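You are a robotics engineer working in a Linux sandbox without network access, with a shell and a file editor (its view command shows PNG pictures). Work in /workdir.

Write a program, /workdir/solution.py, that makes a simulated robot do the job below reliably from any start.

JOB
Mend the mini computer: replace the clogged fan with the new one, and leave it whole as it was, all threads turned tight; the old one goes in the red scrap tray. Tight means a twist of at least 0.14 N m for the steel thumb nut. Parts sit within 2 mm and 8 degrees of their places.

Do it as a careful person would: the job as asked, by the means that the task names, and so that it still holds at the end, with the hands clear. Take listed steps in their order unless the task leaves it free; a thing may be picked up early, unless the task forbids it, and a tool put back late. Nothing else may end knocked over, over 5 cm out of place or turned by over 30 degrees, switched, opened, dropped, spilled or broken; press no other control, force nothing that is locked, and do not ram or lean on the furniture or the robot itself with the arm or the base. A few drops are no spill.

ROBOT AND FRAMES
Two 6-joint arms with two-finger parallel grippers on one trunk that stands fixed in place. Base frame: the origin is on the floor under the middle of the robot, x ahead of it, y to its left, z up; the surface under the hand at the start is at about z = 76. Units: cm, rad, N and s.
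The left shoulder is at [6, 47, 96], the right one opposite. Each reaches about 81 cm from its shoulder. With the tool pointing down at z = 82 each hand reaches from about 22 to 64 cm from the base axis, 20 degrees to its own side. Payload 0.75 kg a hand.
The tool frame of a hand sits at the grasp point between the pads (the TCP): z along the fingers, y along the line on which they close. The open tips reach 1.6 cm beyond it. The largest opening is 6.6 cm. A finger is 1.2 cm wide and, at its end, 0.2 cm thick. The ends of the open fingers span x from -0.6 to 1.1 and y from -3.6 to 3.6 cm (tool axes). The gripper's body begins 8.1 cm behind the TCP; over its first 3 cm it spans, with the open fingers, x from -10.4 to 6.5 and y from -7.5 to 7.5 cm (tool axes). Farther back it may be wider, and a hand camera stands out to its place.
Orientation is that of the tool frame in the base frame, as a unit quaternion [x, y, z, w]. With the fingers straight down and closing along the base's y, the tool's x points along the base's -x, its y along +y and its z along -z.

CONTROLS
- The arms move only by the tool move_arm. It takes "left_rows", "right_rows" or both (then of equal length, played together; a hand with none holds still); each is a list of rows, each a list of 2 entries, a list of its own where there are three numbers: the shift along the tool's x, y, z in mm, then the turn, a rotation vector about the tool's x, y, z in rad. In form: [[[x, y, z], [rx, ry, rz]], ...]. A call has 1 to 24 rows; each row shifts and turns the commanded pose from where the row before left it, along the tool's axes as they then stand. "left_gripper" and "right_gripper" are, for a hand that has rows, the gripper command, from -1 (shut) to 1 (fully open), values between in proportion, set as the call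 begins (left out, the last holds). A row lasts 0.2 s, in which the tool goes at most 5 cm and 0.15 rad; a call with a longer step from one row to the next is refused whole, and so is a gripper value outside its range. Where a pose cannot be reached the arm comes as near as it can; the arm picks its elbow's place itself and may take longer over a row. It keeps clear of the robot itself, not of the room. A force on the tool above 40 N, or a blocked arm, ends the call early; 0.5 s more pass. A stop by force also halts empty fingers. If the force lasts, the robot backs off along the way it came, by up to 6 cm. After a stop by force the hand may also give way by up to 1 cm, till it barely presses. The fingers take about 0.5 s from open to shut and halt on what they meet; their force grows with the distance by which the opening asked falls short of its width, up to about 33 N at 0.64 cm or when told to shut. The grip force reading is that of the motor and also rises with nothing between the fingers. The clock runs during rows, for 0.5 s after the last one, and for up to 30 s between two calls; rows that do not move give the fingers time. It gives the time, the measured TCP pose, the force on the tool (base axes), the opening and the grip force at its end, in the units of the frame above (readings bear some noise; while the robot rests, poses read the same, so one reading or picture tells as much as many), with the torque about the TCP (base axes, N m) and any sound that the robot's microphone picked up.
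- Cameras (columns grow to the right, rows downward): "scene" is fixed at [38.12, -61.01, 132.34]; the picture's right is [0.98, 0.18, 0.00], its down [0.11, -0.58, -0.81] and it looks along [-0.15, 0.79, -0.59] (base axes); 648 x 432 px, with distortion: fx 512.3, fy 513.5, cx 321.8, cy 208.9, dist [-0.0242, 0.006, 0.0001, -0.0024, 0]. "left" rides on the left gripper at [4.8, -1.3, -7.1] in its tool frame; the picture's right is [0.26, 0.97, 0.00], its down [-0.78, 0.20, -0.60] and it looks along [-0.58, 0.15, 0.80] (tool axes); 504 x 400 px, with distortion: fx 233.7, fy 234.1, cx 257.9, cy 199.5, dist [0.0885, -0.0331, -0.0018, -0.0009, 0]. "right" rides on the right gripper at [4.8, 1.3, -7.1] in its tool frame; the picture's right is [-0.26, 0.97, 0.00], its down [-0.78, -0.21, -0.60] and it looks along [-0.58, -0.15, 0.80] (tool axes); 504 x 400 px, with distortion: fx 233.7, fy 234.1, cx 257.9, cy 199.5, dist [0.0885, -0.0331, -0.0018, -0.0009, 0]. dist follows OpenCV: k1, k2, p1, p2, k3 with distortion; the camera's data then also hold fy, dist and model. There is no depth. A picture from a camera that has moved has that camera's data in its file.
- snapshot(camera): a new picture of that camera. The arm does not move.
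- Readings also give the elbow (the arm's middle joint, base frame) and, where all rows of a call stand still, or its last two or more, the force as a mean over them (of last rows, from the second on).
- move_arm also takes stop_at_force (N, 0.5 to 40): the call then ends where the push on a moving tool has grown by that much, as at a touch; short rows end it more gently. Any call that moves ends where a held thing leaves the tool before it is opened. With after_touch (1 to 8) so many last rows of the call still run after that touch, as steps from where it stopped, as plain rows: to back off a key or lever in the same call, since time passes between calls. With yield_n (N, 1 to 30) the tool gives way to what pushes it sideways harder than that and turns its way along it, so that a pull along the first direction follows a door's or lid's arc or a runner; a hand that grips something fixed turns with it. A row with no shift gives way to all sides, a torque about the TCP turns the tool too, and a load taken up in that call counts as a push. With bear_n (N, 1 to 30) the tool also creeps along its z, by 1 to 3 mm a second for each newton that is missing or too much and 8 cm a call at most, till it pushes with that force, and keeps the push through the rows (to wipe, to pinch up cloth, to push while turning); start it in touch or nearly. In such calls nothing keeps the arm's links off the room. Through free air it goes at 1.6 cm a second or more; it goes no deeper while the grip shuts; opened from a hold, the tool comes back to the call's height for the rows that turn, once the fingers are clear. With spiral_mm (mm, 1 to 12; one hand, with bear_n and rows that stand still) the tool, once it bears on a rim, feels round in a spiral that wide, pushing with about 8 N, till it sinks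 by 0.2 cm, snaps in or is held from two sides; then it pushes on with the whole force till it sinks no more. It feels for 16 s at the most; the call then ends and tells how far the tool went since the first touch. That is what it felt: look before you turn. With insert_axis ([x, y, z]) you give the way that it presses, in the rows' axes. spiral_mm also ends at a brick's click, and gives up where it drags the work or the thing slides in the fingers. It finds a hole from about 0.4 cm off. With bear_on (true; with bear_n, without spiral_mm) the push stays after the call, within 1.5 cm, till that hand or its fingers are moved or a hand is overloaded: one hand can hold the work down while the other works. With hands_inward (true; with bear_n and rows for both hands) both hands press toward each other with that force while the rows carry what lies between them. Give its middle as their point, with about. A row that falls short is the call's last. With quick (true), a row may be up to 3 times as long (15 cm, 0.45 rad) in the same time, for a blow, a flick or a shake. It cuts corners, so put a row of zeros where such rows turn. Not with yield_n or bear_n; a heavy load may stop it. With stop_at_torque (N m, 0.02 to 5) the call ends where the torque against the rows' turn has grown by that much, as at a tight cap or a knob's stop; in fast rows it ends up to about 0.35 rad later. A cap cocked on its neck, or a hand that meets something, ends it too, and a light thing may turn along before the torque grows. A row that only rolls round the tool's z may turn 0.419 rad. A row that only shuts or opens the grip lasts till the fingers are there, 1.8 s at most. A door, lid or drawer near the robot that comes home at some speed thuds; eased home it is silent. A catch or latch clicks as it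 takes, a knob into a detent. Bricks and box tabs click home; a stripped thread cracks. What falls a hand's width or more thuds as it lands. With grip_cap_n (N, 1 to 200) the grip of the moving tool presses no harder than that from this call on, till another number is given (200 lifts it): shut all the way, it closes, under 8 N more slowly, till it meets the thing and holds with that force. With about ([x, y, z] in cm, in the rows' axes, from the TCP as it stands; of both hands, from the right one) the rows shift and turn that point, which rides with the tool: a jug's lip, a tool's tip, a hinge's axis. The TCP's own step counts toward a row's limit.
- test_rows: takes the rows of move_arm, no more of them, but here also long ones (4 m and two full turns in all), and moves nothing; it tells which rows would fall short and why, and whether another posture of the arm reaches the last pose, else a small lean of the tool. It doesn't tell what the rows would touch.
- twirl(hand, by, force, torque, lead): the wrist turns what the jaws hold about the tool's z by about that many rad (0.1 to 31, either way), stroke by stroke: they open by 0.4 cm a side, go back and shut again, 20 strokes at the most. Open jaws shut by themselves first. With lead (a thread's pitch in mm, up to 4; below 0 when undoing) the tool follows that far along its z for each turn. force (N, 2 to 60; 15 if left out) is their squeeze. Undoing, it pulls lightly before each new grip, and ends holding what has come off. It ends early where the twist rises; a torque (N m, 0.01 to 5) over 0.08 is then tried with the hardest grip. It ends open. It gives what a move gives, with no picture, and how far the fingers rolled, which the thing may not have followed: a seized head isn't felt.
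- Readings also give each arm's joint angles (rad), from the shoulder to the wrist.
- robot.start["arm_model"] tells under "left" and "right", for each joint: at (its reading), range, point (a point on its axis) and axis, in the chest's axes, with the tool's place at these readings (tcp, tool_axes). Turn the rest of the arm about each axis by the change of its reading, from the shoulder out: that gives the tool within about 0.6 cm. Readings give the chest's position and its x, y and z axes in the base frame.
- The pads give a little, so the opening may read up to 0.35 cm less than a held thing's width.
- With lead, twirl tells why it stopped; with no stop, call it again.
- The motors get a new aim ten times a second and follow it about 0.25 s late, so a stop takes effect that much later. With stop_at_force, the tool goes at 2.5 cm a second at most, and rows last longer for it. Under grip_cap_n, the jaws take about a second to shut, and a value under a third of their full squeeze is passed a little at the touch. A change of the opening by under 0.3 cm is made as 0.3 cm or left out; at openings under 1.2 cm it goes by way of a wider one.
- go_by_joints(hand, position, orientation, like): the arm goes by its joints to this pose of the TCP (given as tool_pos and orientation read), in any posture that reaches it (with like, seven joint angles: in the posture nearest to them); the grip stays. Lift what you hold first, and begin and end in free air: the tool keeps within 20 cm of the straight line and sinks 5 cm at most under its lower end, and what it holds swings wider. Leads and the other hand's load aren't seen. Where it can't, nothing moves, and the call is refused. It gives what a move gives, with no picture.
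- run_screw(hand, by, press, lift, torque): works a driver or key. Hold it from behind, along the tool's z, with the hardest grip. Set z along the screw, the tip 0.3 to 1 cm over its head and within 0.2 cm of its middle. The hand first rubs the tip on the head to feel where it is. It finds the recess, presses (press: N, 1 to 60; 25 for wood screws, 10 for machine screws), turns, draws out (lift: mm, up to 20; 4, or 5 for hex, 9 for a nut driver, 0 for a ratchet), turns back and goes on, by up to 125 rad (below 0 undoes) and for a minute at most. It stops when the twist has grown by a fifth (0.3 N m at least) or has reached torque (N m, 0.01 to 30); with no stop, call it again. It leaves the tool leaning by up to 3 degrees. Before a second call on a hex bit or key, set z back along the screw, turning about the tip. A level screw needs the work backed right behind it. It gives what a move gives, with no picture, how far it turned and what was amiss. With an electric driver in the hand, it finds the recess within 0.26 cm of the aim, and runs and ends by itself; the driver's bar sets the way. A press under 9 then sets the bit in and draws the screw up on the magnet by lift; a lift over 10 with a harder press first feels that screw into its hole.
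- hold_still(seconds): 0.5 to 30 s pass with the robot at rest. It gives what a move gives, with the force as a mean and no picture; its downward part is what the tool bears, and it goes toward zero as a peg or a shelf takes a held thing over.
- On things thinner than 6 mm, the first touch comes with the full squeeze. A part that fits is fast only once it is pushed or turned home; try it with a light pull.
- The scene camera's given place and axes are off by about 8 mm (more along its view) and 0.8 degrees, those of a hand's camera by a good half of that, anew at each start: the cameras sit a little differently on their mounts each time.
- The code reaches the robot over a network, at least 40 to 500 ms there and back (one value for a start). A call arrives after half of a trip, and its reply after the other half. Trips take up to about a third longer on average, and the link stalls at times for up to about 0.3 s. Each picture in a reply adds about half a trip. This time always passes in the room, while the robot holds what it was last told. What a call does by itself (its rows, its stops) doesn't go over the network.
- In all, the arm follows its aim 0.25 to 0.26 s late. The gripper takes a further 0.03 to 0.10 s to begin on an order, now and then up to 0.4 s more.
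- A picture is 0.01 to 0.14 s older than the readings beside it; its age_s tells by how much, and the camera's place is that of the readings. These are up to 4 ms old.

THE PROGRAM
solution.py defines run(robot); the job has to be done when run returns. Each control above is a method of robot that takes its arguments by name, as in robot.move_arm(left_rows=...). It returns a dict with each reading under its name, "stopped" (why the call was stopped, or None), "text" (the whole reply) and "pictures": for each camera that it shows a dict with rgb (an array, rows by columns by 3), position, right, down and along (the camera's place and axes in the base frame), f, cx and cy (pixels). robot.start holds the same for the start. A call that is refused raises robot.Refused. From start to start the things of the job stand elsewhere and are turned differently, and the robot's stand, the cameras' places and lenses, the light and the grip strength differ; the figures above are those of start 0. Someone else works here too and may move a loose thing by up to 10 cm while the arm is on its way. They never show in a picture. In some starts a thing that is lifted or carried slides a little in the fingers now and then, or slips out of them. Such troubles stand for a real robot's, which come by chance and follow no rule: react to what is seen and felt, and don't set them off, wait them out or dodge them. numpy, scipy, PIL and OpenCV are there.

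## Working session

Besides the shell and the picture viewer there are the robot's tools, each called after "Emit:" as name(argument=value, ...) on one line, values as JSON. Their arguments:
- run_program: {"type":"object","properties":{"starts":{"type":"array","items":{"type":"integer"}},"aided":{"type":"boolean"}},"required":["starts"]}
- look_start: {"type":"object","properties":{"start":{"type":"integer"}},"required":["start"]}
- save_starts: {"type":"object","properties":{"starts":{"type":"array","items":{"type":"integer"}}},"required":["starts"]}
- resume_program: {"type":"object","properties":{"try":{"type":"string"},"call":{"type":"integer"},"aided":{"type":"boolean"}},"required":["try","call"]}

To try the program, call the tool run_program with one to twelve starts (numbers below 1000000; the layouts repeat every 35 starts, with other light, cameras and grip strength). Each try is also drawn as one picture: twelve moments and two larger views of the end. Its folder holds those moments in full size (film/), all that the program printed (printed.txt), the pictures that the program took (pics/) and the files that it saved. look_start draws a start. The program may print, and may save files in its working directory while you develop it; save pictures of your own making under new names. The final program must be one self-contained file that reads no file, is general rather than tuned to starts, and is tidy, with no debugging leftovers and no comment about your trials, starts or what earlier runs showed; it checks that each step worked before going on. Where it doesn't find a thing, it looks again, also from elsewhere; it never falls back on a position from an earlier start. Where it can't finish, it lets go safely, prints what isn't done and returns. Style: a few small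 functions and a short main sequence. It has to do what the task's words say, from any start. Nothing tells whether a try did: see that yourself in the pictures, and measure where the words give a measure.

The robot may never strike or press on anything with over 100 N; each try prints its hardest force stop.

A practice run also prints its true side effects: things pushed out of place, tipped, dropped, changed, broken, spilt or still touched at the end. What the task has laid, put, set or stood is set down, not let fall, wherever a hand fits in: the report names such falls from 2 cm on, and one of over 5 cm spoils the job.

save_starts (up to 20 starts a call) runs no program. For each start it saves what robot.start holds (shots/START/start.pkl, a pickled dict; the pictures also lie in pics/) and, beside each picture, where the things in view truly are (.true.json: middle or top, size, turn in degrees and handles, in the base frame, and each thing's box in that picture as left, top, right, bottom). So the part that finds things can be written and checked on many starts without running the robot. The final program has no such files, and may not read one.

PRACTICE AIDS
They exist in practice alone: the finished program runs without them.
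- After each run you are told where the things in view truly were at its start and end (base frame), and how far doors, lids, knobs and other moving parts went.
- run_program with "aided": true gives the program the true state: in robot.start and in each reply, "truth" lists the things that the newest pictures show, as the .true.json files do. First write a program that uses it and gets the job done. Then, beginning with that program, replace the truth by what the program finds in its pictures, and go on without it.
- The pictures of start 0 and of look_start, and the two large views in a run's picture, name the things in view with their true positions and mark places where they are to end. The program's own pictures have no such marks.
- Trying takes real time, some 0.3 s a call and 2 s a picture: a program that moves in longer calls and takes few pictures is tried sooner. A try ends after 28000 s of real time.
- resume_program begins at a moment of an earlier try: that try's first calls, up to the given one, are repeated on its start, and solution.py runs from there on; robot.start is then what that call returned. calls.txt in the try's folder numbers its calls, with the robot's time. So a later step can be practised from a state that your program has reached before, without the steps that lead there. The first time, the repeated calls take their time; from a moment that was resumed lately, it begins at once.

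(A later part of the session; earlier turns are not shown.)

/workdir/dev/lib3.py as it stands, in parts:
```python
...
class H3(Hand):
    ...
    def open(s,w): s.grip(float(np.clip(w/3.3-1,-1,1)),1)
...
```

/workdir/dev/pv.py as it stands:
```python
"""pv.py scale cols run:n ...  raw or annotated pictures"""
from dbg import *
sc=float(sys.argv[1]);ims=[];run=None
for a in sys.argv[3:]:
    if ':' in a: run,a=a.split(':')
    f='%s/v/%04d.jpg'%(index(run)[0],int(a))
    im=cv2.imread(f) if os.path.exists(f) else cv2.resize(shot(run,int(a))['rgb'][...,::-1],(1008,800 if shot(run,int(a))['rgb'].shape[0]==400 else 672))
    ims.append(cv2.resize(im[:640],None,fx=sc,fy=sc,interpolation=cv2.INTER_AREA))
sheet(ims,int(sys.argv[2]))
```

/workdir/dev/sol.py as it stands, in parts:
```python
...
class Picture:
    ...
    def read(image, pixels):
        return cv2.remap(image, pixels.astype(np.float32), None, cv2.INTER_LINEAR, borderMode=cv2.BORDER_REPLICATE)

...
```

View /workdir/dev/o.png

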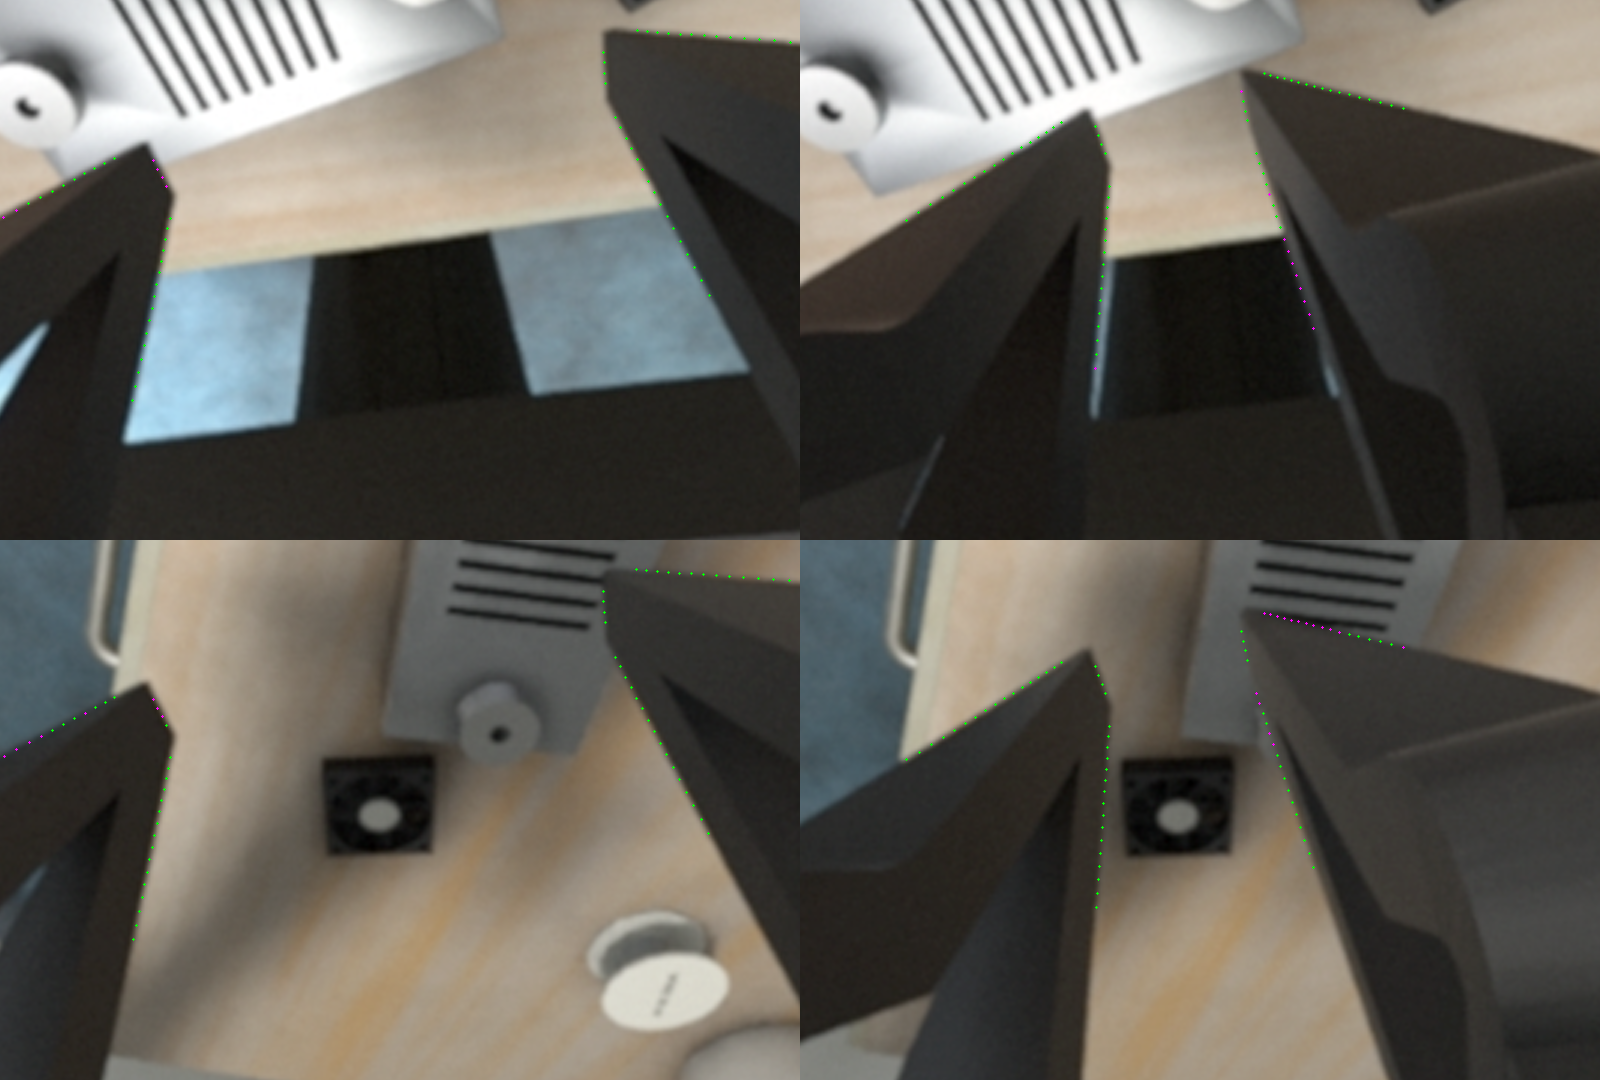

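```bash
cd /workdir/runs; awk '$1>=296 && $1<=380' 038_start1/log.txt | cut -c1-200 | head -90
```

```text
 296  450.7     look left nut True s 0.85 n 56 [34.11 19.88 -0.52]  err [-0.49 -0.02 -0.  ] -0.0 tilt 0 tool [-0.2  -0.1   5.69]
 296  450.7 === STEP 3 take_off_lid
 296  450.7 rest  right
 297  452.0 grip left 6.6 6.6
 297  452.0 approach  left case [-0.38  0.    4.4 ] 1.3
 299  455.8   find  left case
 300  455.8     look left case True s 0.87 n 236 [43.36 12.29 -0.18]  err [-0.44 -0.31 -0.  ] -4.3 tilt 0 tool [-0.66 -0.47  9.64]
 302  459.4   look left case True s 0.82 n 239 [43.27 12.28 -0.18]  err [-0.53 -0.32 -0.  ] -4.5 tilt 0 tool [-0.14 -0.08  5.72]
 304  461.2   look left case True s 0.81 n 238 [43.26 12.22 -0.18]  err [-0.54 -0.38 -0.  ] -4.4 tilt 0 tool [-0.29 -0.05  5.52]
 306  463.2 look left case True s 0.76 n 232 [43.28 12.21 -0.18]  err [-0.52 -0.39 -0.  ] -4.5 tilt 0 tool [-0.52  0.04  4.35]
 307  465.2 grip left 0 5.72
 308  468.0 !! move_arm [] stopped in row 12 (left hand): the held thing left the tool; the commanded pose is now the measured one []
 308  468.0 PRINT take off lid: stopped in row 12 (left hand): the held thing left the tool; the commanded pose is now the measured one
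 308  468.0 let_go 
 309  469.0   press left 0 F 0.4 z 83.64
 310  470.0   grip left 1.0 1.0
 311  472.4 tidy_up 
 311  472.4   rest  right
 312  473.6   grip left 6.6 6.6
 313  479.0   find  left lid
 314  479.0     look left lid True s 0.92 n 260 [43.07 12.03 -0.24] [ 3.48 -0.03 -0.15] err [-0.63 -0.37  0.88] -3.4 tilt 9 tool [-1.3   1.53  7.47]
 314  479.0   take  left lid [-0.38  0.    1.9 ]
 314  479.0     rest  right
 315  482.7     grip left 7.3 6.6
 315  482.7     approach  left lid [-0.38  0.    1.9 ] 1.1
 316  487.9       find  left lid
 317  487.9         look left lid True s 0.91 n 243 [43.17 12.12 -0.24] [ 3.28 -0.03 -0.14] err [-0.53 -0.28  0.68] -3.7 tilt 9 tool [ 0.17 -0.4   7.09]
 319  493.2       look left lid True s 0.83 n 238 [43.08 12.06 -0.24] [ 3.28 -0.03 -0.14] err [-0.62 -0.34  0.68] -3.7 tilt 9 tool [-0.33 -0.01  2.94]
 321  495.3     look left lid True s 0.82 n 237 [43.03 12.   -0.25] [ 3.28 -0.02 -0.14] err [-0.67 -0.4   0.68] -4.2 tilt 9 tool [-0.33 -0.07  1.92]
 322  497.3     grip left 0 5.72
 322  497.3   park  left 
 330  515.5     set_down  left [47.   28.    5.24]
 331  515.5       load left lid s 0.76 n 209 [ 0.34 -0.    1.89] at [46.95 28.13 79.17] tilt 4.7 err [-0.55 -0.27  0.37] -4.2 tilt 5
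 333  520.0       release  left 3.3
 334  521.0         press left 0 F 2.8 z 78.97
 335  522.2         grip left 6.6 6.6
 337  524.3       look left lid False s 0.09 n 238 [47.44 27.67 -1.05]  err [-0.16 -0.63 -1.1 ] -4.0 tilt 9 tool [-0.14 -0.05  6.23]
 337  524.3 PRINT take off lid: the lid is not where it was put
 337  524.3 let_go 
 338  525.8   press left 0 F -0.1 z 82.23
 339  526.6   grip left 7.6 6.6
 340  529.0 tidy_up 
 340  529.0   rest  right
 341  529.8   grip left 6.6 6.6
 342  535.0   find  left lid
 343  535.0     look left lid True s 0.88 n 310 [46.73 28.09 -1.05] [ 0.95 -0.01  0.17] err [-0.87 -0.21 -0.15] -4.1 tilt 9 tool [-3.08 -1.45  8.44]
 343  535.0   take  left lid [-0.38  0.    1.9 ]
 343  535.0     rest  right
 344  538.6     grip left 7.3 6.6
 344  538.6     approach  left lid [-0.38  0.    1.9 ] 1.1
 345  543.8       find  left lid
 346  543.8         look left lid True s 0.90 n 232 [46.72 28.21 -1.04] [ 0.9  -0.02  0.18] err [-0.88 -0.09 -0.2 ] -4.0 tilt 9 tool [-1.14 -0.3   6.68]
 348  549.2       look left lid True s 0.86 n 238 [46.64 28.2  -1.04] [ 0.92 -0.03  0.17] err [-0.96 -0.1  -0.18] -3.9 tilt 9 tool [-0.33 -0.03  2.94]
 350  551.3     look left lid True s 0.83 n 234 [46.67 28.26 -1.04] [ 0.89 -0.03  0.17] err [-0.93 -0.04 -0.21] -3.8 tilt 9 tool [-0.35 -0.    1.93]
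 351  553.2     grip left 0 5.72
 351  553.2   park  left 
 356  566.4     set_down  left [36. 28.  0.]
 357  566.4       load left lid s 0.11 n 209 [0.36 0.   1.93] at [36.31 27.8  80.14] tilt 1.0 err [-0.79 -0.1   0.94] -4.4 tilt 16
 359  570.9       release  left 3.3
 360  571.9         press left 0 F 1.6 z 78.34
 361  572.9         grip left 6.6 6.6
 363  574.9       look left lid True s 0.52 n 240 [36.17 27.71  0.02]  err [-0.83 -0.19 -0.  ] -2.6 tilt 11 tool [-0.1   0.    6.02]
 363  574.9 === STEP 4 scrap_old_fan
 363  574.9 pull_old_fan 
 363  574.9   bring_case_near 
 363  574.9   plan_pull 
 363  574.9   rest  left
 366  583.6   grip right 5 5.0
 366  583.6   approach  right case [-5.48 -0.68  4.25] 2.2
 369  595.2     find  right case
 370  595.2       look right case False s 0.03 n 275 [43.28 12.21 -0.18]  err [  0.98 -23.69  -0.  ] 40.5 tilt 0 tool [-5.64 -0.76  9.61]
 373  605.6       look right case False s 0.07 n 290 [43.28 12.21 -0.18]  err [  0.98 -23.69  -0.  ] 40.5 tilt 0 tool [ -7.82 -20.35  15.  ]
 375  611.2       look right case False s 0.02 n 173 [43.28 12.21 -0.18]  err [  0.98 -23.69  -0.  ] 40.5 tilt 0 tool [ -4.39 -17.22  16.01]
 378  620.9       look right case False s 0.00 n 0 [43.28 12.21 -0.18]  err [  0.98 -23.69  -0.  ] 40.5 tilt 0 tool [ -8.87 -15.53  15.67]
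 378  620.9       rest  left
 378  620.9       rest  right
 380  625.7       spot  case 
 380  625.7 PRINT scrap old fan: the case is not where it was
 380  625.7 let_go 
 380  625.7 tidy_up 
 380  625.7 pull_old_fan 
 380  625.7   bring_case_near 
 380  625.7   plan_pull 
 380  625.7   rest  left
```

```bash
cd /workdir/runs; awk '$1>=340 && $1<=400' 038_start14/log.txt | cut -c1-180 | head -70; echo ......;  awk '$1>=560 && $1<=640' 038_start14/log.txt | cut -c1-190 | head -90
```

```text
 340  545.5   grip right 2.4 2.41
 343  550.1   grip right 0 0.41
 344  551.1   press right 6 F 7.9 z 80.28
 345  552.1   grip left 4.8 4.81
 345  552.1   approach  left case [-0.   -0.03  3.52] 3 3
 346  556.1     find  left case
 347  556.1       look left case True s 0.67 n 248 [40.53  3.78 -2.26]  err [-0.17  0.08 -0.  ] 0.4 tilt 0 tool [-0.56 -0.52  8.49]
 349  559.2     look left case True s 0.66 n 244 [40.46  3.78 -2.26]  err [-0.24  0.08 -0.  ] 0.7 tilt 0 tool [ 0.14 -0.19  6.78]
 351  561.0     look left case True s 0.68 n 239 [40.48  3.75 -2.25]  err [-0.22  0.05  0.  ] 0.8 tilt 0 tool [-0.08 -0.07  6.45]
 353  563.2   look left case True s 0.62 n 232 [40.48  3.82 -2.25]  err [-0.22  0.12 -0.  ] 0.9 tilt 0 tool [0.12 0.2  4.89]
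 355  565.0   look left case True s 0.62 n 234 [40.47  3.84 -2.25]  err [-0.23  0.14 -0.  ] 1.1 tilt 0 tool [ 0.02 -0.03  4.62]
 357  567.1   look left case True s 0.60 n 233 [40.49  3.8  -2.25]  err [-0.21  0.1  -0.  ] 1.2 tilt 0 tool [0.01 0.01 3.98]
 359  569.1   look left case True s 0.58 n 231 [40.46  3.8  -2.25]  err [-0.24  0.1  -0.  ] 1.3 tilt 0 tool [-0.06  0.07  3.95]
 361  570.9   look left case True s 0.59 n 231 [40.48  3.82 -2.25]  err [-0.22  0.12 -0.  ] 1.3 tilt 0 tool [-0.16  0.03  3.71]
 361  570.9   lift_from_case  old fan 0 1.7
 362  572.8     grip left 0 3.89
 363  575.4     !! move_arm ['heard: pop'] None ['heard']
 366  579.6     left_behind False 1.76
 367  582.3 PRINT scrap old fan: the old fan does not come out
 367  582.3 let_go 
 368  583.3   press left 0 F -0.7 z 80.01
 369  584.4   grip left 4.89 4.81
 371  587.8   press right 0 F 1.5 z 80.38
 372  588.8   grip right 1.41 1.41
 373  591.2 tidy_up 
 373  591.2 pull_old_fan 
 373  591.2   bring_case_near 
 373  591.2   plan_pull 
 373  591.2   rest  left
 375  597.2   grip right 5 5.03
 375  597.2   approach  right case [5.28 0.84 4.25] 2.2
 376  599.2     find  right case
 377  599.2       look right case True s 0.70 n 269 [39.92  4.14 -2.23]  err [-0.58  0.14 -0.  ] 1.2 tilt 0 tool [ 5.28  1.48 10.64]
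 379  602.9     look right case True s 0.66 n 243 [39.96  4.23 -2.23]  err [-0.54  0.23 -0.  ] 1.1 tilt 0 tool [5.5  0.84 6.21]
 381  604.7     look right case True s 0.66 n 257 [39.96  4.25 -2.23]  err [-0.54  0.25 -0.  ] 1.1 tilt 0 tool [5.17 0.91 6.46]
 382  606.1   grip right 2.4 2.41
 385  611.0   grip right 0 0.41
 386  612.0   press right 6 F 4.8 z 80.10
 387  612.8   grip left 4.8 4.88
 387  612.8   approach  left case [-0.   -0.03  3.52] 3 3
 388  616.9     find  left case
 389  616.9       look left case True s 0.57 n 251 [40.09  4.03 -2.23]  err [-0.31  0.13 -0.  ] 1.3 tilt 0 tool [-0.3  -0.34  8.99]
 391  619.9     look left case True s 0.57 n 241 [40.14  3.99 -2.22]  err [-0.36  0.19 -0.  ] 1.0 tilt 0 tool [-0.17 -0.06  6.47]
 393  622.1   look left case True s 0.55 n 234 [40.13  3.98 -2.21]  err [-0.37  0.18 -0.  ] 1.2 tilt 0 tool [-0.18  0.08  4.65]
 395  623.9   look left case True s 0.50 n 236 [40.09  4.04 -2.21]  err [-0.31  0.24  0.  ] 1.3 tilt 0 tool [-0.1  -0.02  4.47]
 397  625.7   look left case True s 0.49 n 234 [40.06  4.22 -2.21]  err [-0.34  0.42  0.  ] 1.3 tilt 0 tool [-0.02  0.02  4.19]
 399  627.5   look left case True s 0.50 n 238 [40.03  4.25 -2.21]  err [-0.37  0.45  0.  ] 1.4 tilt 0 tool [-0.1  -0.16  4.3 ]
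......
 560  854.9 === STEP 7 screw_on_nut
 560  854.9 put_on_nut  nut
 560  854.9   bring_case_near 
 560  854.9   take_upright  nut
 560  854.9     take  left nut [0.11 0.11 1.95]
 560  854.9       rest  right
 561  856.1       grip left 3.6 3.59
 561  856.1       approach  left nut [0.11 0.11 1.95] 1.55
 562  858.5         find  left nut
 563  858.5           look left nut True s 0.81 n 56 [32.17  8.01  2.61]  err [-0.03  0.01 -0.  ] 0.0 tilt 0 tool [0.09 0.24 8.05]
 565  861.8         look left nut True s 0.76 n 56 [32.1   8.01  2.61]  err [-0.1   0.01 -0.  ] 0.0 tilt 0 tool [ 0.25 -0.14  3.54]
 567  863.5         look left nut True s 0.74 n 56 [32.15  8.05  2.61]  err [-0.05  0.05 -0.  ] 0.0 tilt 0 tool [0.04 0.04 3.56]
 569  865.6       look left nut True s 0.80 n 56 [32.09  8.08  2.61]  err [-0.11  0.08 -0.  ] 0.0 tilt 0 tool [ 0.18 -0.07  1.73]
 571  867.3       look left nut True s 0.79 n 56 [32.11  8.04  2.61]  err [-0.09  0.04  0.  ] 0.0 tilt 0 tool [-0.09  0.03  2.18]
 573  869.0       look left nut True s 0.77 n 56 [32.12  8.07  2.61]  err [-0.08  0.07 -0.  ] 0.0 tilt 0 tool [ 0.05 -0.05  2.01]
 574  870.4       grip left 0 1.92
 575  870.4   load left nut s 0.84 n 35 [0.02 0.01 1.98] at [32.06  8.1  76.03] tilt 0.9 err [-0.14  0.1   0.03] -0.0 tilt 0
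 575  870.4   approach  left case [4.82 0.   6.28] 1.5
 577  875.4     find  left case
 578  875.4       look left case True s 0.93 n 176 [40.59  4.12 -2.23]  err [-0.01  0.32 -0.  ] 0.3 tilt 0 tool [ 4.91 -0.11 11.56]
 580  878.8     look left case True s 0.85 n 158 [40.55  3.99 -2.24]  err [-0.05  0.19 -0.  ] -0.3 tilt 0 tool [4.73 0.05 7.66]
 581  878.8   load left nut s 0.72 n 35 [0.04 0.01 2.  ] at [37.69  0.28 81.66] tilt 1.7 err [-0.11  0.18 -0.04] -0.0 tilt 0
 583  881.0   look left case True s 0.76 n 144 [40.55  4.04 -2.24]  err [-0.05  0.24 -0.  ] -0.1 tilt 0 tool [4.93 0.05 6.75]
 585  882.9   look left case True s 0.77 n 150 [40.56  3.99 -2.25]  err [-0.04  0.19 -0.  ] -0.7 tilt 0 tool [4.71 0.05 6.25]
 587  884.8   look left case True s 0.78 n 144 [40.55  3.97 -2.24]  err [-0.05  0.17 -0.  ] -0.3 tilt 0 tool [4.78 0.1  6.8 ]
 589  886.7   look left case True s 0.79 n 149 [40.53  4.   -2.25]  err [-0.07  0.2  -0.  ] -0.6 tilt 0 tool [ 4.83 -0.    6.66]
 591  889.1   look left case True s 0.74 n 143 [40.52  3.95 -2.24]  err [-0.18  0.15 -0.  ] -0.2 tilt 0 tool [4.8  0.03 5.98]
 592  889.1   load left nut s 0.77 n 35 [0.05 0.02 1.98] at [37.59  0.19 79.99] tilt 1.0 err [-0.21  0.19 -0.11] 0.0 tilt 1
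 593  890.8   press left 0 F -1.6 z 82.47
 593  890.8 turn_nut  nut -5.6 8 0.05 0.41
 594  891.8   press left 0 F -0.9 z 82.47
 595  892.6   grip left 3.3 3.33
 596  893.6   roll left 0.01 False tw 0.040 F 0.8 q6 -0.87 z 82.51
 598  895.2   look left case True s 0.75 n 151 [40.61  3.92 -2.24]  err [-0.09  0.12 -0.  ] -0.5 tilt 0 tool [4.98 0.06 5.58]
 599  898.3   roll left 3.67 False tw -0.030 F -1.9 q6 2.80 z 81.62
 600  899.3   grip left 0 0.37
 600  899.3 PRINT screw on nut: the fingers missed the nut
 600  899.3 let_go 
 601  900.3   press left 0 F 0.1 z 81.71
 602  901.2   grip left 1.37 1.37
 603  903.6 tidy_up 
 603  903.6   rest  left
 605  909.3   grip right 6.6 6.59
 606  912.9   find  right nut
 607  912.9     look right nut True s 0.57 n 58 [39.34  4.19 -1.31] [2.51 0.01 0.01] err [-0.56 14.59  2.81] -0.0 tilt 90 tool [ 9.16 -9.14  7.27]
 607  912.9   take  left nut [-0.   -0.15  1.95]
 607  912.9     rest  right
 609  919.1     grip left 3.6 3.55
 609  919.1     approach  left nut [-0.   -0.15  1.95] 1.55
 611  929.1       find  left nut
 612  929.1         look left nut True s 0.47 n 55 [39.37  4.44 -1.31] [ 4.32  0.01 -0.  ] err [  7.67 -12.46   4.32] 0.0 tilt 0 tool [ 0.24 -0.62  5.04]
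 614  932.5       look left nut False s 0.23 n 56 [39.37  4.44 -1.31] [ 4.32  0.01 -0.  ] err [  7.67 -12.46   4.32] 0.0 tilt 0 tool [ 0.11 -0.14  3.02]
 614  932.5 PRINT screw on nut: the nut is out of sight
 614  932.5 let_go 
 615  933.8   press left 0 F 0.3 z 83.34
 616  935.0   grip left 4.55 4.55
 617  937.4 tidy_up 
 617  937.4   rest  right
 618  938.4   grip left 6.6 6.55
 619  942.8   find  left nut
 620  942.8     look left nut True s 0.48 n 58 [39.64  2.85 -1.31] [ 1.43 -0.03 -0.01] err [-0.26 13.25  1.73] 0.0 tilt 90 tool [-6.74 -2.33  9.35]
 620  942.8   take  left nut [-0.   -0.15  1.95]
 620  942.8     rest  right
 621  945.5     grip left 3.6 3.55
 621  945.5     approach  left nut [-0.   -0.15  1.95] 1.55
 622  949.9       find  left nut
 623  949.9         look left nut True s 0.45 n 55 [40.15  3.81 -1.31] [ 4.28 -0.02  0.04] err [ 0.25 14.21  4.58] -0.0 tilt 90 tool [ 0.57 -0.99  4.66]
 625  953.3       look left nut True s 0.42 n 54 [40.84  4.79 -1.31] [ 4.27 -0.02  0.04] err [  9.14 -12.11   4.27] -0.0 tilt 0 tool [ 0.72 -0.96  3.58]
 627  955.3       look left nut True s 0.43 n 56 [40.83  4.44 -1.31] [ 4.28 -0.02  0.05] err [ 0.93 14.84  4.58] 0.0 tilt 90 tool [-0.3   0.04  3.39]
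 629  957.1       look left nut True s 0.45 n 53 [41.64  5.4  -1.31] [ 4.28 -0.02  0.05] err [  9.94 -11.5    4.28] -0.0 tilt 0 tool [ 0.82 -1.11  3.7 ]
 631  959.1       look left nut True s 0.44 n 56 [41.26  4.83 -1.31] [ 4.27 -0.02  0.05] err [ 1.36 15.23  4.57] 0.0 tilt 90 tool [-0.35  0.33  3.37]
 633  960.8       look left nut True s 0.43 n 56 [40.87  4.34 -1.31] [ 4.28 -0.01  0.05] err [ 0.97 14.74  4.58] 0.0 tilt 90 tool [-0.36  0.36  3.41]
 635  963.0     look left nut False s 0.32 n 56 [40.87  4.34 -1.31] [ 4.28 -0.01  0.05] err [ 0.97 14.74  4.58] 0.0 tilt 90 tool [-0.05 -0.09  1.72]
 635  963.0 PRINT screw on nut: the nut is out of sight
 635  963.0 let_go 
 636  964.3   press left 0 F -0.7 z 82.12
 637  965.2   grip left 4.55 4.55
 638  967.6 tidy_up 
 638  967.6   rest  right
 639  968.6   grip left 6.6 6.55
 640  973.0   find  left nut
```

```bash
cd /workdir/dev; python pv.py 0.5 3 038_start14:589 591 598 607 366 038_start1:314
```

```text
(no output)
```

View /workdir/dev/o.png

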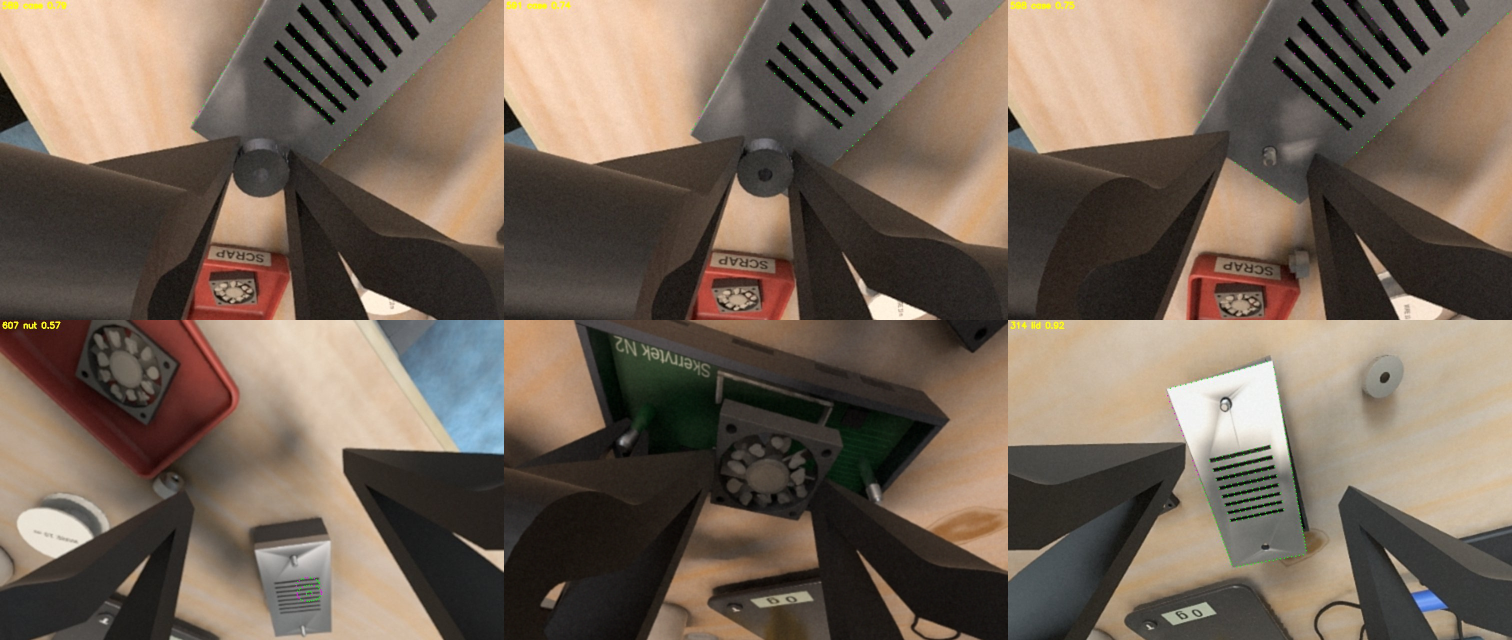

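```bash
cd /workdir/runs; python3 - <<'E'
import glob,re
for f in sorted(glob.glob('0[23]*/log.txt')):
    L=open(f).read().split('\n')
    for i,l in enumerate(L):
        m=re.search(r'load \w+ nut s (\S+) n \d+ \[(.*?)\] at \[(.*?)\] tilt (\S+) err \[(.*?)\]',l)
        if m and 'press' in L[i+1]:
            z=float(m[3].split()[2]);e=float(m[5].split()[2]);t=re.search(r'tool \[(.*?)\]',L[i-1])
            print(f[:11],l.split()[0],'z %.2f true %.2f'%(z,z-e),'inhand',m[2],'tool',t and t[1],'|',L[i+2].split()[2])
E
grep -h left_behind 03[3-8]*/log.txt | awk '{print $4,$5}' | sort | uniq -c | head -60
```

```text
034_start0/ 497 z 79.73 true 79.80 inhand 0.08 0.02 1.81 tool  4.97 -0.01  5.53 | ===
034_start0/ 616 z 79.69 true 79.80 inhand 0.26 0.01 1.95 tool -5.02 -0.06  5.64 | ===
034_start2/ 519 z 79.84 true 79.80 inhand 0.23 0.   1.88 tool  5.01 -0.02  5.72 | ===
034_start2/ 656 z 79.80 true 79.80 inhand  0.13 -0.    1.96 tool -4.99  0.02  5.75 | ===
038_start11 493 z 79.93 true 80.00 inhand 0.07 0.   1.74 tool 4.91 0.02 5.67 | turn_nut
038_start11 606 z 79.96 true 80.10 inhand 0.18 0.   1.93 tool -5.06 -0.08  5.89 | turn_nut
038_start13 592 z 79.83 true 79.90 inhand 0.17 0.   2.02 tool 4.92 0.12 5.86 | turn_nut
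038_start13 752 z 79.80 true 79.90 inhand 0.2  0.01 1.88 tool -5.02 -0.07  5.68 | turn_nut
038_start14 592 z 79.99 true 80.10 inhand 0.05 0.02 1.98 tool 4.8  0.03 5.98 | turn_nut
038_start17 459 z 79.85 true 79.80 inhand 0.16 0.02 1.77 tool 4.94 0.09 5.62 | turn_nut
038_start17 597 z 79.67 true 79.80 inhand 0.32 0.02 1.75 tool -5.04 -0.26  5.41 | turn_nut
038_start3/ 444 z 79.80 true 79.80 inhand 0.14 0.   1.9  tool 4.96 0.01 5.7  | turn_nut
038_start3/ 576 z 79.77 true 79.80 inhand 0.1  0.01 1.95 tool -4.88 -0.02  5.72 | turn_nut
038_start7/ 525 z 79.98 true 80.10 inhand 0.19 0.   1.87 tool 4.94 0.12 5.85 | turn_nut
038_start7/ 649 z 80.10 true 80.10 inhand 0.18 0.   1.9  tool -4.89 -0.03  6.   | load
038_start7/ 659 z 80.10 true 80.10 inhand 0.18 0.01 1.89 tool -4.9  -0.06  6.   | load
038_start7/ 675 z 80.07 true 80.10 inhand 0.18 0.   1.9  tool -4.95 -0.16  5.97 | load
038_start7/ 691 z 79.80 true 79.80 inhand 0.17 0.   1.9  tool -4.97 -0.1   5.71 | turn_nut
      1 False 1.76
      1 True 0.77
      1 True 0.98
      1 True 1.05
      1 True 1.07
      1 True 1.1
      1 True 1.13
      3 True 1.14
      1 True 1.15
      1 True 1.17
      1 True 1.28
      1 True 1.3
      1 True 1.32
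      1 True 1.34
      2 True 1.36
      2 True 1.39
      1 True 1.41
      1 True 1.43
      1 True 1.52
      1 True 1.6
      1 True 1.75
      1 True 1.84
      1 True 1.87
      1 True 1.91
      1 True 1.95
      2 True 1.96
      1 True 1.98
      1 True 2.0
      1 True 2.21
```

```bash
cd /workdir/runs; for f in $(grep -l "left the tool" */log.txt); do n=$(grep -n "!! .*left the tool" $f | cut -d: -f1); for k in $n; do echo "== $f"; sed -n "$((k-3)),$((k+9))p" $f | grep -v "rest \|press\|let_go\|tidy_up\|PRINT" | cut -c1-200; done; done; ls -d */ | awk -F_ '{print $2}' | sort | uniq -c | tr '\n' ' '
```

```text
== 034_start1/log.txt
 383  577.1 approach  right tray [ 0.   -0.37  2.62] 3
 385  581.8   find  right tray
 386  581.8     look right tray True s 0.72 n 26 [ 34.52 -19.14  -1.46] err [-0.48 -0.14  0.  ] 1.3 tilt 0 tool [-0.74 -0.38 10.2 ]
 387  585.7   !! move_arm [] stopped in row 10 (right hand): the held thing left the tool; the commanded pose is now the measured one []
 387  585.7 recover 
 389  587.6   grip left 5.76 5.76
 392  591.2   grip right 1.0 1.0
 393  593.1 === STEP 6 fit_new_fan
 393  593.1 take_upright  new fan
 393  593.1   take  left new fan [-0.38  0.    1.95]
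== 034_start1/log.txt
 470  701.7     look left case False s 0.04 n 16 [43.89 13.3  -0.08] err [-0.11  0.4   0.  ] 0.3 tilt 0 tool [ 0.03 -2.6  15.16]
 473  711.5     look left case False s 0.00 n 0 [43.89 13.3  -0.08] err [-0.11  0.4   0.  ] 0.3 tilt 0 tool [ 2.47  0.97 15.63]
 474  716.0       !! move_arm ['heard: thud'] stopped in row 12 (left hand): the held thing left the tool; the commanded pose is now the measured one ['heard']
 474  716.0 recover 
 476  718.0   grip left 1.0 1.0
 479  721.4   grip right 2.0 2.0
 480  722.8 take_upright  lid 
 480  722.8   take  left lid [0.38 0.   1.9 ]
== 034_start1/log.txt
 503  764.4     look left case False s 0.03 n 16 [43.89 13.3  -0.08] err [-0.11  0.4   0.  ] 0.3 tilt 0 tool [-0.28 -2.65 15.65]
 506  773.8     look left case False s 0.00 n 0 [43.89 13.3  -0.08] err [-0.11  0.4   0.  ] 0.3 tilt 0 tool [ 2.52  1.08 15.54]
 507  779.3       !! move_arm ['heard: thud'] stopped in row 17 (left hand): the held thing left the tool; the commanded pose is now the measured one ['heard']
 507  779.3 recover 
 509  781.1   grip left 1.0 1.0
 512  784.5   grip right 3.0 3.0
 513  785.9 take_upright  lid 
 513  785.9   take  left lid [0.38 0.   1.9 ]
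== 034_start1/log.txt
 562  865.0 approach  left case [ 0.38 -0.    6.17] 1.2 0
 567  875.5   find  left case
 568  875.5     look left case False s 0.09 n 50 [44.2  12.75 -0.1 ] err [ 0.2  -0.15  0.  ] -1.0 tilt 0 tool [ 0.36 -0.05  7.54]
 570  880.1     !! move_arm ['heard: thud'] stopped in row 8 (left hand): the held thing left the tool; the commanded pose is now the measured one ['heard']
 570  880.1 recover 
 572  881.9   grip left 1.0 1.0
 575  885.1   grip right 5.0 5.0
== 038_start1/log.txt
 304  461.2   look left case True s 0.81 n 238 [43.26 12.22 -0.18]  err [-0.54 -0.38 -0.  ] -4.4 tilt 0 tool [-0.29 -0.05  5.52]
 306  463.2 look left case True s 0.76 n 232 [43.28 12.21 -0.18]  err [-0.52 -0.39 -0.  ] -4.5 tilt 0 tool [-0.52  0.04  4.35]
 307  465.2 grip left 0 5.72
 308  468.0 !! move_arm [] stopped in row 12 (left hand): the held thing left the tool; the commanded pose is now the measured one []
 310  470.0   grip left 1.0 1.0
 312  473.6   grip left 6.6 6.6
 313  479.0   find  left lid
 314  479.0     look left lid True s 0.92 n 260 [43.07 12.03 -0.24] [ 3.48 -0.03 -0.15] err [-0.63 -0.37  0.88] -3.4 tilt 9 tool [-1.3   1.53  7.47]
== 038_start11/log.txt
 352  650.9   look right old fan True s 0.74 n 105 [32.56 -1.71  1.09]  err [ 0.06 -0.41  0.  ] 1.2 tilt 0 tool [ 0.51 -0.09  1.99]
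 353  653.3   grip right 0 3.88
 353  653.3 approach  right tray [-0.12 -0.47  2.39] 3
 355  659.6   !! move_arm [] stopped in row 15 (right hand): the held thing left the tool; the commanded pose is now the measured one []
 357  662.0   grip right 1.0 1.0
 359  666.1   grip right 6.6 6.6
 360  670.5   find  right old fan
 361  670.5     look right old fan True s 0.76 n 118 [ 35.8  -11.74   3.01] [ 0.02 -0.08 -0.03] err [-0.2  -0.34 -0.38] 1.4 tilt 0 tool [ 0.48  0.06 10.33]
== 038_start17/log.txt
 275  439.2   look left case True s 0.86 n 236 [44.94 13.35 -0.86]  err [ 0.04 -0.15  0.  ] 0.6 tilt 0 tool [0.45 0.09 5.49]
 277  441.1 look left case True s 0.86 n 233 [44.92 13.36 -0.86]  err [ 0.02 -0.14  0.  ] 0.6 tilt 0 tool [0.43 0.02 4.45]
 278  442.5 grip left 0 5.75
 279  445.1 !! move_arm [] stopped in row 8 (left hand): the held thing left the tool; the commanded pose is now the measured one []
 281  447.0   grip left 1.0 0.99
 283  451.0   grip left 6.6 6.6
 284  453.8   find  left lid
 285  453.8     look left lid True s 0.89 n 283 [44.89 13.36 -0.87] [ 2.43 -0.01 -0.01] err [ 0.09 -0.14 -0.17] 0.1 tilt 0 tool [-2.74 -0.88  8.3 ]
     31 start0/       3 start1/       2 start10/       2 start11/       1 start13/       1 start14/       1 start17/       1 start18/       1 start2/       1 start21/       1 start26/       1 start28/       5 start3/       1 start4/       2 start5/       1 start6/       2 start7/       1 start9/ 
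```

```bash
cd /workdir/dev; cat ed.py; cat dry.py; python pv.py 0.6 2 038_start1:380 370
```

```text
def sub(f,a,b,n=1):
    f='/workdir/dev/src/'+[x for x in __import__('os').listdir('/workdir/dev/src') if x.startswith(f)][0];s=open(f).read()
    assert s.count(a)>=1,('missing',a)
    assert n==0 or s.count(a)==n,('count',s.count(a),a)
    open(f,'w').write(s.replace(a,b))
def cut(f,a,b,new):
    f='/workdir/dev/src/'+[x for x in __import__('os').listdir('/workdir/dev/src') if x.startswith(f)][0];s=open(f).read()
    i=s.index(a);j=s.index(b,i+1) if b else len(s);open(f,'w').write(s[:i]+new+s[j:])
"""Kinematic dry run of the planner on a layout: perfect arms, perfect sight."""
import sys,traceback
from dbg import *
import sol
def build(s,seed=0,verbose=False):
    rng=np.random.default_rng(s+100*seed)
    def t(n):
        for cam in ('scene','left','right'):
            x=true(s,cam,n)
            if x: return np.r_[x['centre'][:2],np.radians(x['yaw'])]
    D=on_table(t('empty white reel'))@inv(on_table((53.5,-9.5,np.radians(-70))))
    clutter=[]
    for n,pl,size in (('reel',(53.5,-9.5,0),(5,5,2.4)),('mug',(63,-17,0),(7.8,7.8,9.5)),('handle',(60.3,-21.7,1.05),(4,1.5,8)),('scale',(71,3,0),(22,17,2.1)),('iron',(66.1,34.4,0),(6,18,4.9)),('holder',(59.5,46.5,0),(6,8,1.7)),('stain',(58,18,0),(4,5,0)),('bottle',(77,-18,0),(7,7,21))):
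        c=Thing(n,None,size,PI);c.place=place_of(D@on_table(pl));clutter.append(c)
    class R:
        start=start(s)
        class Refused(Exception):pass
    b=Bench(R());b.truth=dict(case=t('mini computer case'),tray=t('red scrap tray'));b.truth['new fan']=t('new fan');b.notes=[];b.hits={};b.clutter=clutter
    loc=apply(inv(D),b.top.cells);bare=(loc[...,0]>30.5)&(loc[...,1]>-24.5)
    for c in clutter: bare&=b.top.distance(c)>.5
    b.top.bare=bare
    def send(h,rows,aim,**o):
        k=o.get(h.side+'_gripper')
        if k is not None: h.opening=(k+1)*3.3 if k>-1 else b.want
        a0=h.angles.copy();h.aim=aim.copy();h.angles=h.wanted.copy();h.heard+='snap';b.calls=getattr(b,'calls',0)+1
        return bool(o.get('stop_at_torque')) and rows[0][1][2]>0 and b.undone[b.nut]<5.7
    def route(h,goal,step=2.5):
        r=Arm.route(h,goal,step)
        for q in r:
            P=h.forward(q);m,rad=h.spheres(P,h.opening)
            pts=apply(P@h.in_hand,h.load.corners()) if h.load else m[:0]
            for c in clutter+b.others():
                if c.size[2]==0: continue
                d=(c.distance(m)-rad)[0 if c in clutter else 4:].min()
                if len(pts) and c in clutter: d=min(d,c.distance(pts).min()-.01)
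                if d<0: b.hits[b.step,h.side,c.name]=min(round(d,1),b.hits.get((b.step,h.side,c.name),0))
            o=h.partner;m2,r2=o.spheres(o.pose,o.opening);d=(norm(m[:,None]-m2,axis=2)-rad[:,None]-r2).min()
            if d<-.5: b.hits[b.step,'hands']=min(round(d,1),b.hits.get((b.step,'hands'),0))
            if norm(apply(P,[0,0,-20])[:2])<21: b.hits[b.step,'trunk']=1
        return r
    for h in b.hands:
        h.send=functools.partial(send,h);h.route=functools.partial(route,h);h.calibrated=True;h.view=lambda *a,**k:None
        h.look=lambda *a,**k:True;h.left_behind=lambda *a:True
        def load(h=h): return h.pose@h.in_hand
        h.check_load=load
    b.top.survey=lambda *a:None;b.scene=lambda:[b.rest(h) for h in b.hands] and None
    def spot(thing,p): thing.lay(b.truth[thing.name]);return True
    b.spot=spot;b.want=1.93
    f=b.close_on
    def close_on(h,th,pose):
        b.want=th.size[1]-.12;f(h,th,pose);b.want=1.93
    b.close_on=close_on
    g=b.set_down
    def set_down(h,place,*a):
        n=h.load.name;g(h,place,*a);b.notes.append('%s:%s(%d,%d)'%(h.side[0],n,*place[:2]))
    b.set_down=set_down
    rg=sol.regrip
    def wander(end,sign):
        a=sign*rng.uniform(0,.4);P=b.case.pose@frame([-end*2,0,0])@frame(rng.normal(0,.3,3)*[1,1,0],[0,0,a])@frame([end*2,0,0]);b.case.place=np.r_[place_of(P)[:2],b.case.place[2]+a]
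    b.wander=wander
    return b
def dry(s,seed=0):
    b=build(s,seed)
    orig=sol.attempt
    def attempt(bench,step,*a):
        b.step=step.__name__;b.nut=a and a[0];r=orig(bench,step,*a)
        if b.step=='take_off_nut': b.wander(np.sign(a[0].seat[0]),1)
        if b.step=='screw_on_nut': b.wander(np.sign(a[0].seat[0]),-1)
        return r
    sol.attempt=attempt;B=sol.Bench;sol.Bench=lambda r:b;sol.print=lambda *a:b.notes.append('!'+' '.join(a)[:70])
    pp=sol.plan_pull
    def plan(bench):
        r=pp(bench);b.notes.append('pull%.1f/%.1f'%(r[0][2,0],r[1][2,0]));return r
    sol.plan_pull=plan
    try: sol.run(b.robot)
    except Exception as e: b.notes.append('CRASH '+b.step+' '+repr(e)+str(traceback.extract_tb(e.__traceback__)[-1].lineno))
    sol.attempt=orig;sol.Bench=B;sol.plan_pull=pp
    return '%d %s %s %s'%(s,b.worker and b.worker.side[0],' '.join(b.notes),b.hits or '')
if __name__=='__main__':
    from multiprocessing import Pool
    seed=int(sys.argv[1]);ss=[int(x) for x in sys.argv[3:]] or range(35)
    with Pool(2) as p:
        for r in p.starmap(dry,[(s,seed) for s in ss]):
            if sys.argv[2]=='all' or '!' in r or '{' in r or 'CRASH' in r: print(r.replace('np.float64',''))
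```

View /workdir/dev/o.png

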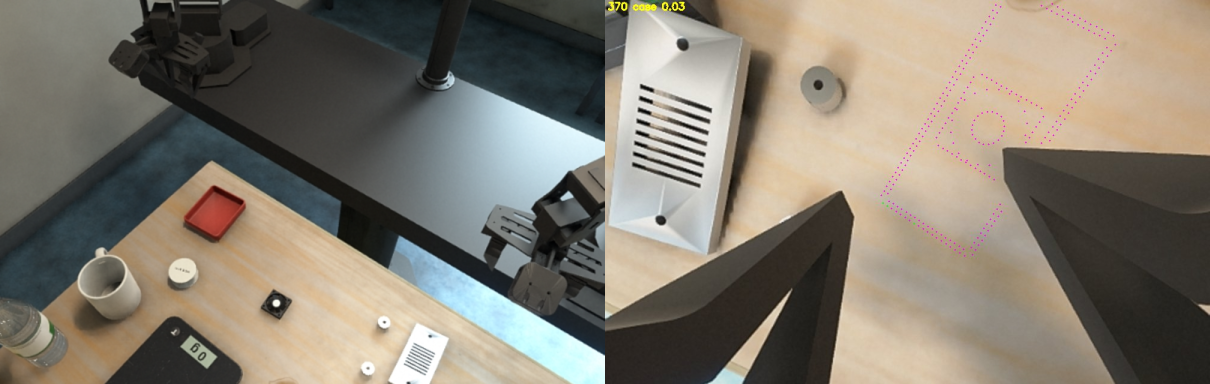

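```bash
cd /workdir/runs; python3 - <<'E'
import glob,re,collections,numpy as np
S=collections.defaultdict(list)
for f in sorted(glob.glob('038*/log.txt')):
    for l in open(f):
        m=re.search(r'look \w+ ([a-z ]+) (True|False) s (\S+) n (\d+).*err \[(.*?)\]',l)
        if m:
            e=np.array(m[5].split(),float)
            if np.linalg.norm(e[:2])<1.6: S[m[1],f[9:11]].append(float(m[3]))
for k in sorted(S): print(k,len(S[k]),np.percentile(S[k],[0,10,50]).round(2),end='; ')
E
echo; awk '$1>=400 && $1<=420' 038_start3/log.txt | cut -c1-170;  awk '$1>=330 && $1<=344' 038_start13/log.txt | cut -c1-170; awk '$1>=435 && $1<=476' 038_start13/log.txt | cut -c1-170
```

```text
('case', '1/') 46 [0.62 0.65 0.7 ]; ('case', '11') 97 [0.59 0.65 0.68]; ('case', '13') 131 [0.65 0.74 0.78]; ('case', '14') 104 [0.49 0.59 0.73]; ('case', '17') 99 [0.56 0.73 0.77]; ('case', '3/') 61 [0.52 0.61 0.65]; ('case', '7/') 164 [0.15 0.44 0.64]; ('lid', '1/') 10 [0.09 0.48 0.84]; ('lid', '11') 6 [0.87 0.87 0.88]; ('lid', '13') 4 [0.9  0.9  0.92]; ('lid', '14') 5 [0.82 0.83 0.85]; ('lid', '17') 11 [0.86 0.86 0.89]; ('lid', '3/') 4 [0.83 0.84 0.89]; ('lid', '7/') 4 [0.75 0.75 0.8 ]; ('new fan', '11') 4 [0.82 0.82 0.82]; ('new fan', '13') 7 [0.78 0.78 0.82]; ('new fan', '14') 5 [0.85 0.87 0.92]; ('new fan', '17') 3 [0.72 0.74 0.82]; ('new fan', '3/') 3 [0.89 0.9  0.92]; ('new fan', '7/') 4 [0.94 0.95 0.96]; ('nut', '1/') 2 [0.81 0.81 0.83]; ('nut', '11') 12 [0.61 0.7  0.78]; ('nut', '13') 11 [0.72 0.74 0.77]; ('nut', '14') 8 [0.72 0.73 0.78]; ('nut', '17') 11 [0.62 0.65 0.73]; ('nut', '3/') 10 [0.69 0.76 0.82]; ('nut', '7/') 12 [0.75 0.75 0.78]; ('old fan', '11') 6 [0.63 0.68 0.74]; ('old fan', '13') 9 [0.7  0.72 0.76]; ('old fan', '14') 7 [0.64 0.65 0.69]; ('old fan', '17') 1 [0.69 0.69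 0.69]; ('old fan', '7/') 6 [0.67 0.68 0.7 ]; ('tray', '1/') 3 [0.72 0.74 0.83]; ('tray', '11') 3 [0.69 0.7  0.72]; ('tray', '13') 6 [0.69 0.7  0.76]; ('tray', '14') 2 [0.77 0.77 0.78]; ('tray', '17') 6 [0.59 0.6  0.73]; ('tray', '3/') 3 [0.81 0.81 0.81]; ('tray', '7/') 2 [0.87 0.87 0.87]; 
 400  726.9 load left lid s 0.83 n 209 [0.44 0.01 1.87] at [41.66  7.92 79.8 ] tilt 0.2 err [-1.24 -1.18 -0.  ] -0.3 tilt 0
 402  729.2 load left lid s 0.83 n 209 [0.44 0.01 1.87] at [41.64  7.93 79.27] tilt 0.1 err [-1.26 -1.17 -0.03] -0.0 tilt 0
 403  731.8 release  left 4
 404  733.0   press left 0 F -2.9 z 80.36
 405  734.2   grip left 6.6 6.6
 406  736.3 === STEP 7 screw_on_nut
 406  736.3 put_on_nut  nut
 406  736.3   bring_case_near 
 406  736.3   take_upright  nut
 406  736.3     take  left nut [0.   0.15 1.95]
 406  736.3       rest  right
 407  737.8       grip left 3.6 3.6
 407  737.8       approach  left nut [0.   0.15 1.95] 1.55
 409  746.1         find  left nut
 410  746.1           look left nut True s 0.79 n 56 [34.87 17.3   2.62]  err [-0.93 -1.1  -0.  ] -0.0 tilt 0 tool [ 0.01 -0.47  8.12]
 412  749.8         look left nut False s 0.09 n 55 [34.87 17.3   2.62]  err [-0.43  5.8  -0.  ] 0.0 tilt 0 tool [0.15 0.1  3.32]
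 412  749.8 PRINT screw on nut: the nut is out of sight
 412  749.8 let_go 
 413  751.6   press left 0 F -1.7 z 79.35
 414  752.8   grip left 4.6 4.6
 415  755.4 tidy_up 
 415  755.4 put_on_nut  nut
 415  755.4   bring_case_near 
 415  755.4   take_upright  nut
 415  755.4     take  left nut [ 0.11 -0.11  1.95]
 415  755.4       rest  right
 416  756.8       grip left 3.6 3.6
 416  756.8       approach  left nut [ 0.11 -0.11  1.95] 1.55
 418  765.1         find  left nut
 419  765.1           look left nut False s 0.06 n 56 [34.87 17.3   2.62]  err [-0.43  5.8  -0.  ] 0.0 tilt 0 tool [ 0.06 -0.1   7.28]
 333  574.6     left_behind True 1.96
 335  577.7   press right 0 F 0.4 z 80.22
 336  579.0   grip right 1.6 1.62
 338  583.3   rest  right
 340  592.5 pass_on  old fan right
 340  592.5   park  left 
 341  594.2 PRINT scrap old fan: a pose is out of reach
 341  594.2 let_go 
 341  594.2 tidy_up 
 341  594.2   rest  right
 341  594.2   park  left 
 435  762.2 press left 12 F 19.6 z 80.00
 436  763.3 press left 18 F 16.6 z 80.00
 437  764.4 press left 22 F 22.7 z 79.88
 438  765.5 press left 26 F 27.5 z 79.89
 439  766.6 press left 29 F 28.2 z 79.89
 440  767.7 press left 32 F 28.2 z 79.89
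 441  769.0 press left 0 F 3.9 z 79.89
 442  769.0 load left new fan s 0.38 n 55 [0.78 0.07 2.06] at [39.04 13.05 77.79] tilt 1.1 err [-0.56  0.55  0.39] 0.6 tilt 5
 444  771.1 look left case True s 0.87 n 169 [39.05 12.92  0.98]  err [-0.25  0.22 -0.  ] 0.4 tilt 0 tool [-0.14 -0.6   5.15]
 446  773.2 look left case True s 0.86 n 171 [39.04 12.87  0.99]  err [-0.26  0.17 -0.  ] 0.5 tilt 0 tool [ 0.1  -0.76  5.01]
 448  775.2 look left case True s 0.86 n 168 [39.06 12.89  0.98]  err [-0.24  0.19 -0.  ] 0.3 tilt 0 tool [-0.2  -0.68  4.8 ]
 450  777.3 look left case True s 0.85 n 158 [39.1  12.89  0.99]  err [-0.2   0.19 -0.  ] 0.4 tilt 0 tool [-0.05 -0.58  4.25]
 452  779.3 look left case True s 0.83 n 180 [39.06 12.88  0.98]  err [-0.24  0.18 -0.  ] 0.4 tilt 0 tool [-0.04 -0.69  4.2 ]
 454  782.8 press left 12 F 11.1 z 79.88
 455  783.9 press left 18 F 22.4 z 79.84
 456  785.0 press left 22 F 23.5 z 79.84
 457  786.1 press left 26 F 27.4 z 79.84
 458  787.2 press left 29 F 28.2 z 79.84
 459  788.4 press left 32 F 28.3 z 79.62
 460  789.7 press left 0 F 1.0 z 79.61
 461  789.7 load left new fan s 0.07 n 55 [0.78 0.07 2.06] at [39.09 12.92 77.52] tilt 0.3 err [-0.71  0.62  0.12] 0.4 tilt 6
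 463  791.7 look left case True s 0.87 n 166 [39.09 12.88  1.  ]  err [-0.21  0.28 -0.  ] 1.1 tilt 0 tool [-0.12 -0.55  4.68]
 465  793.8 look left case True s 0.87 n 166 [39.06 12.86  1.  ]  err [-0.24  0.26 -0.  ] 1.1 tilt 0 tool [-0.09 -0.58  4.71]
 467  795.9 look left case True s 0.81 n 181 [39.08 12.84  1.  ]  err [-0.22  0.24 -0.  ] 1.1 tilt 0 tool [-0.05 -0.71  4.28]
 469  799.7 press left 12 F 9.0 z 79.62
 470  800.7 press left 18 F 17.5 z 79.66
 471  801.8 press left 22 F 15.2 z 79.66
 472  802.9 press left 26 F 19.8 z 79.66
 473  804.0 press left 29 F 23.4 z 79.66
 474  805.1 press left 32 F 30.2 z 79.62
 475  806.4 press left 0 F 0.5 z 79.89
 475  806.4 PRINT fit new fan: the new fan does not snap in
 475  806.4 let_go 
 475  806.4 tidy_up 
 475  806.4   rest  right
 475  806.4   park  left 
```

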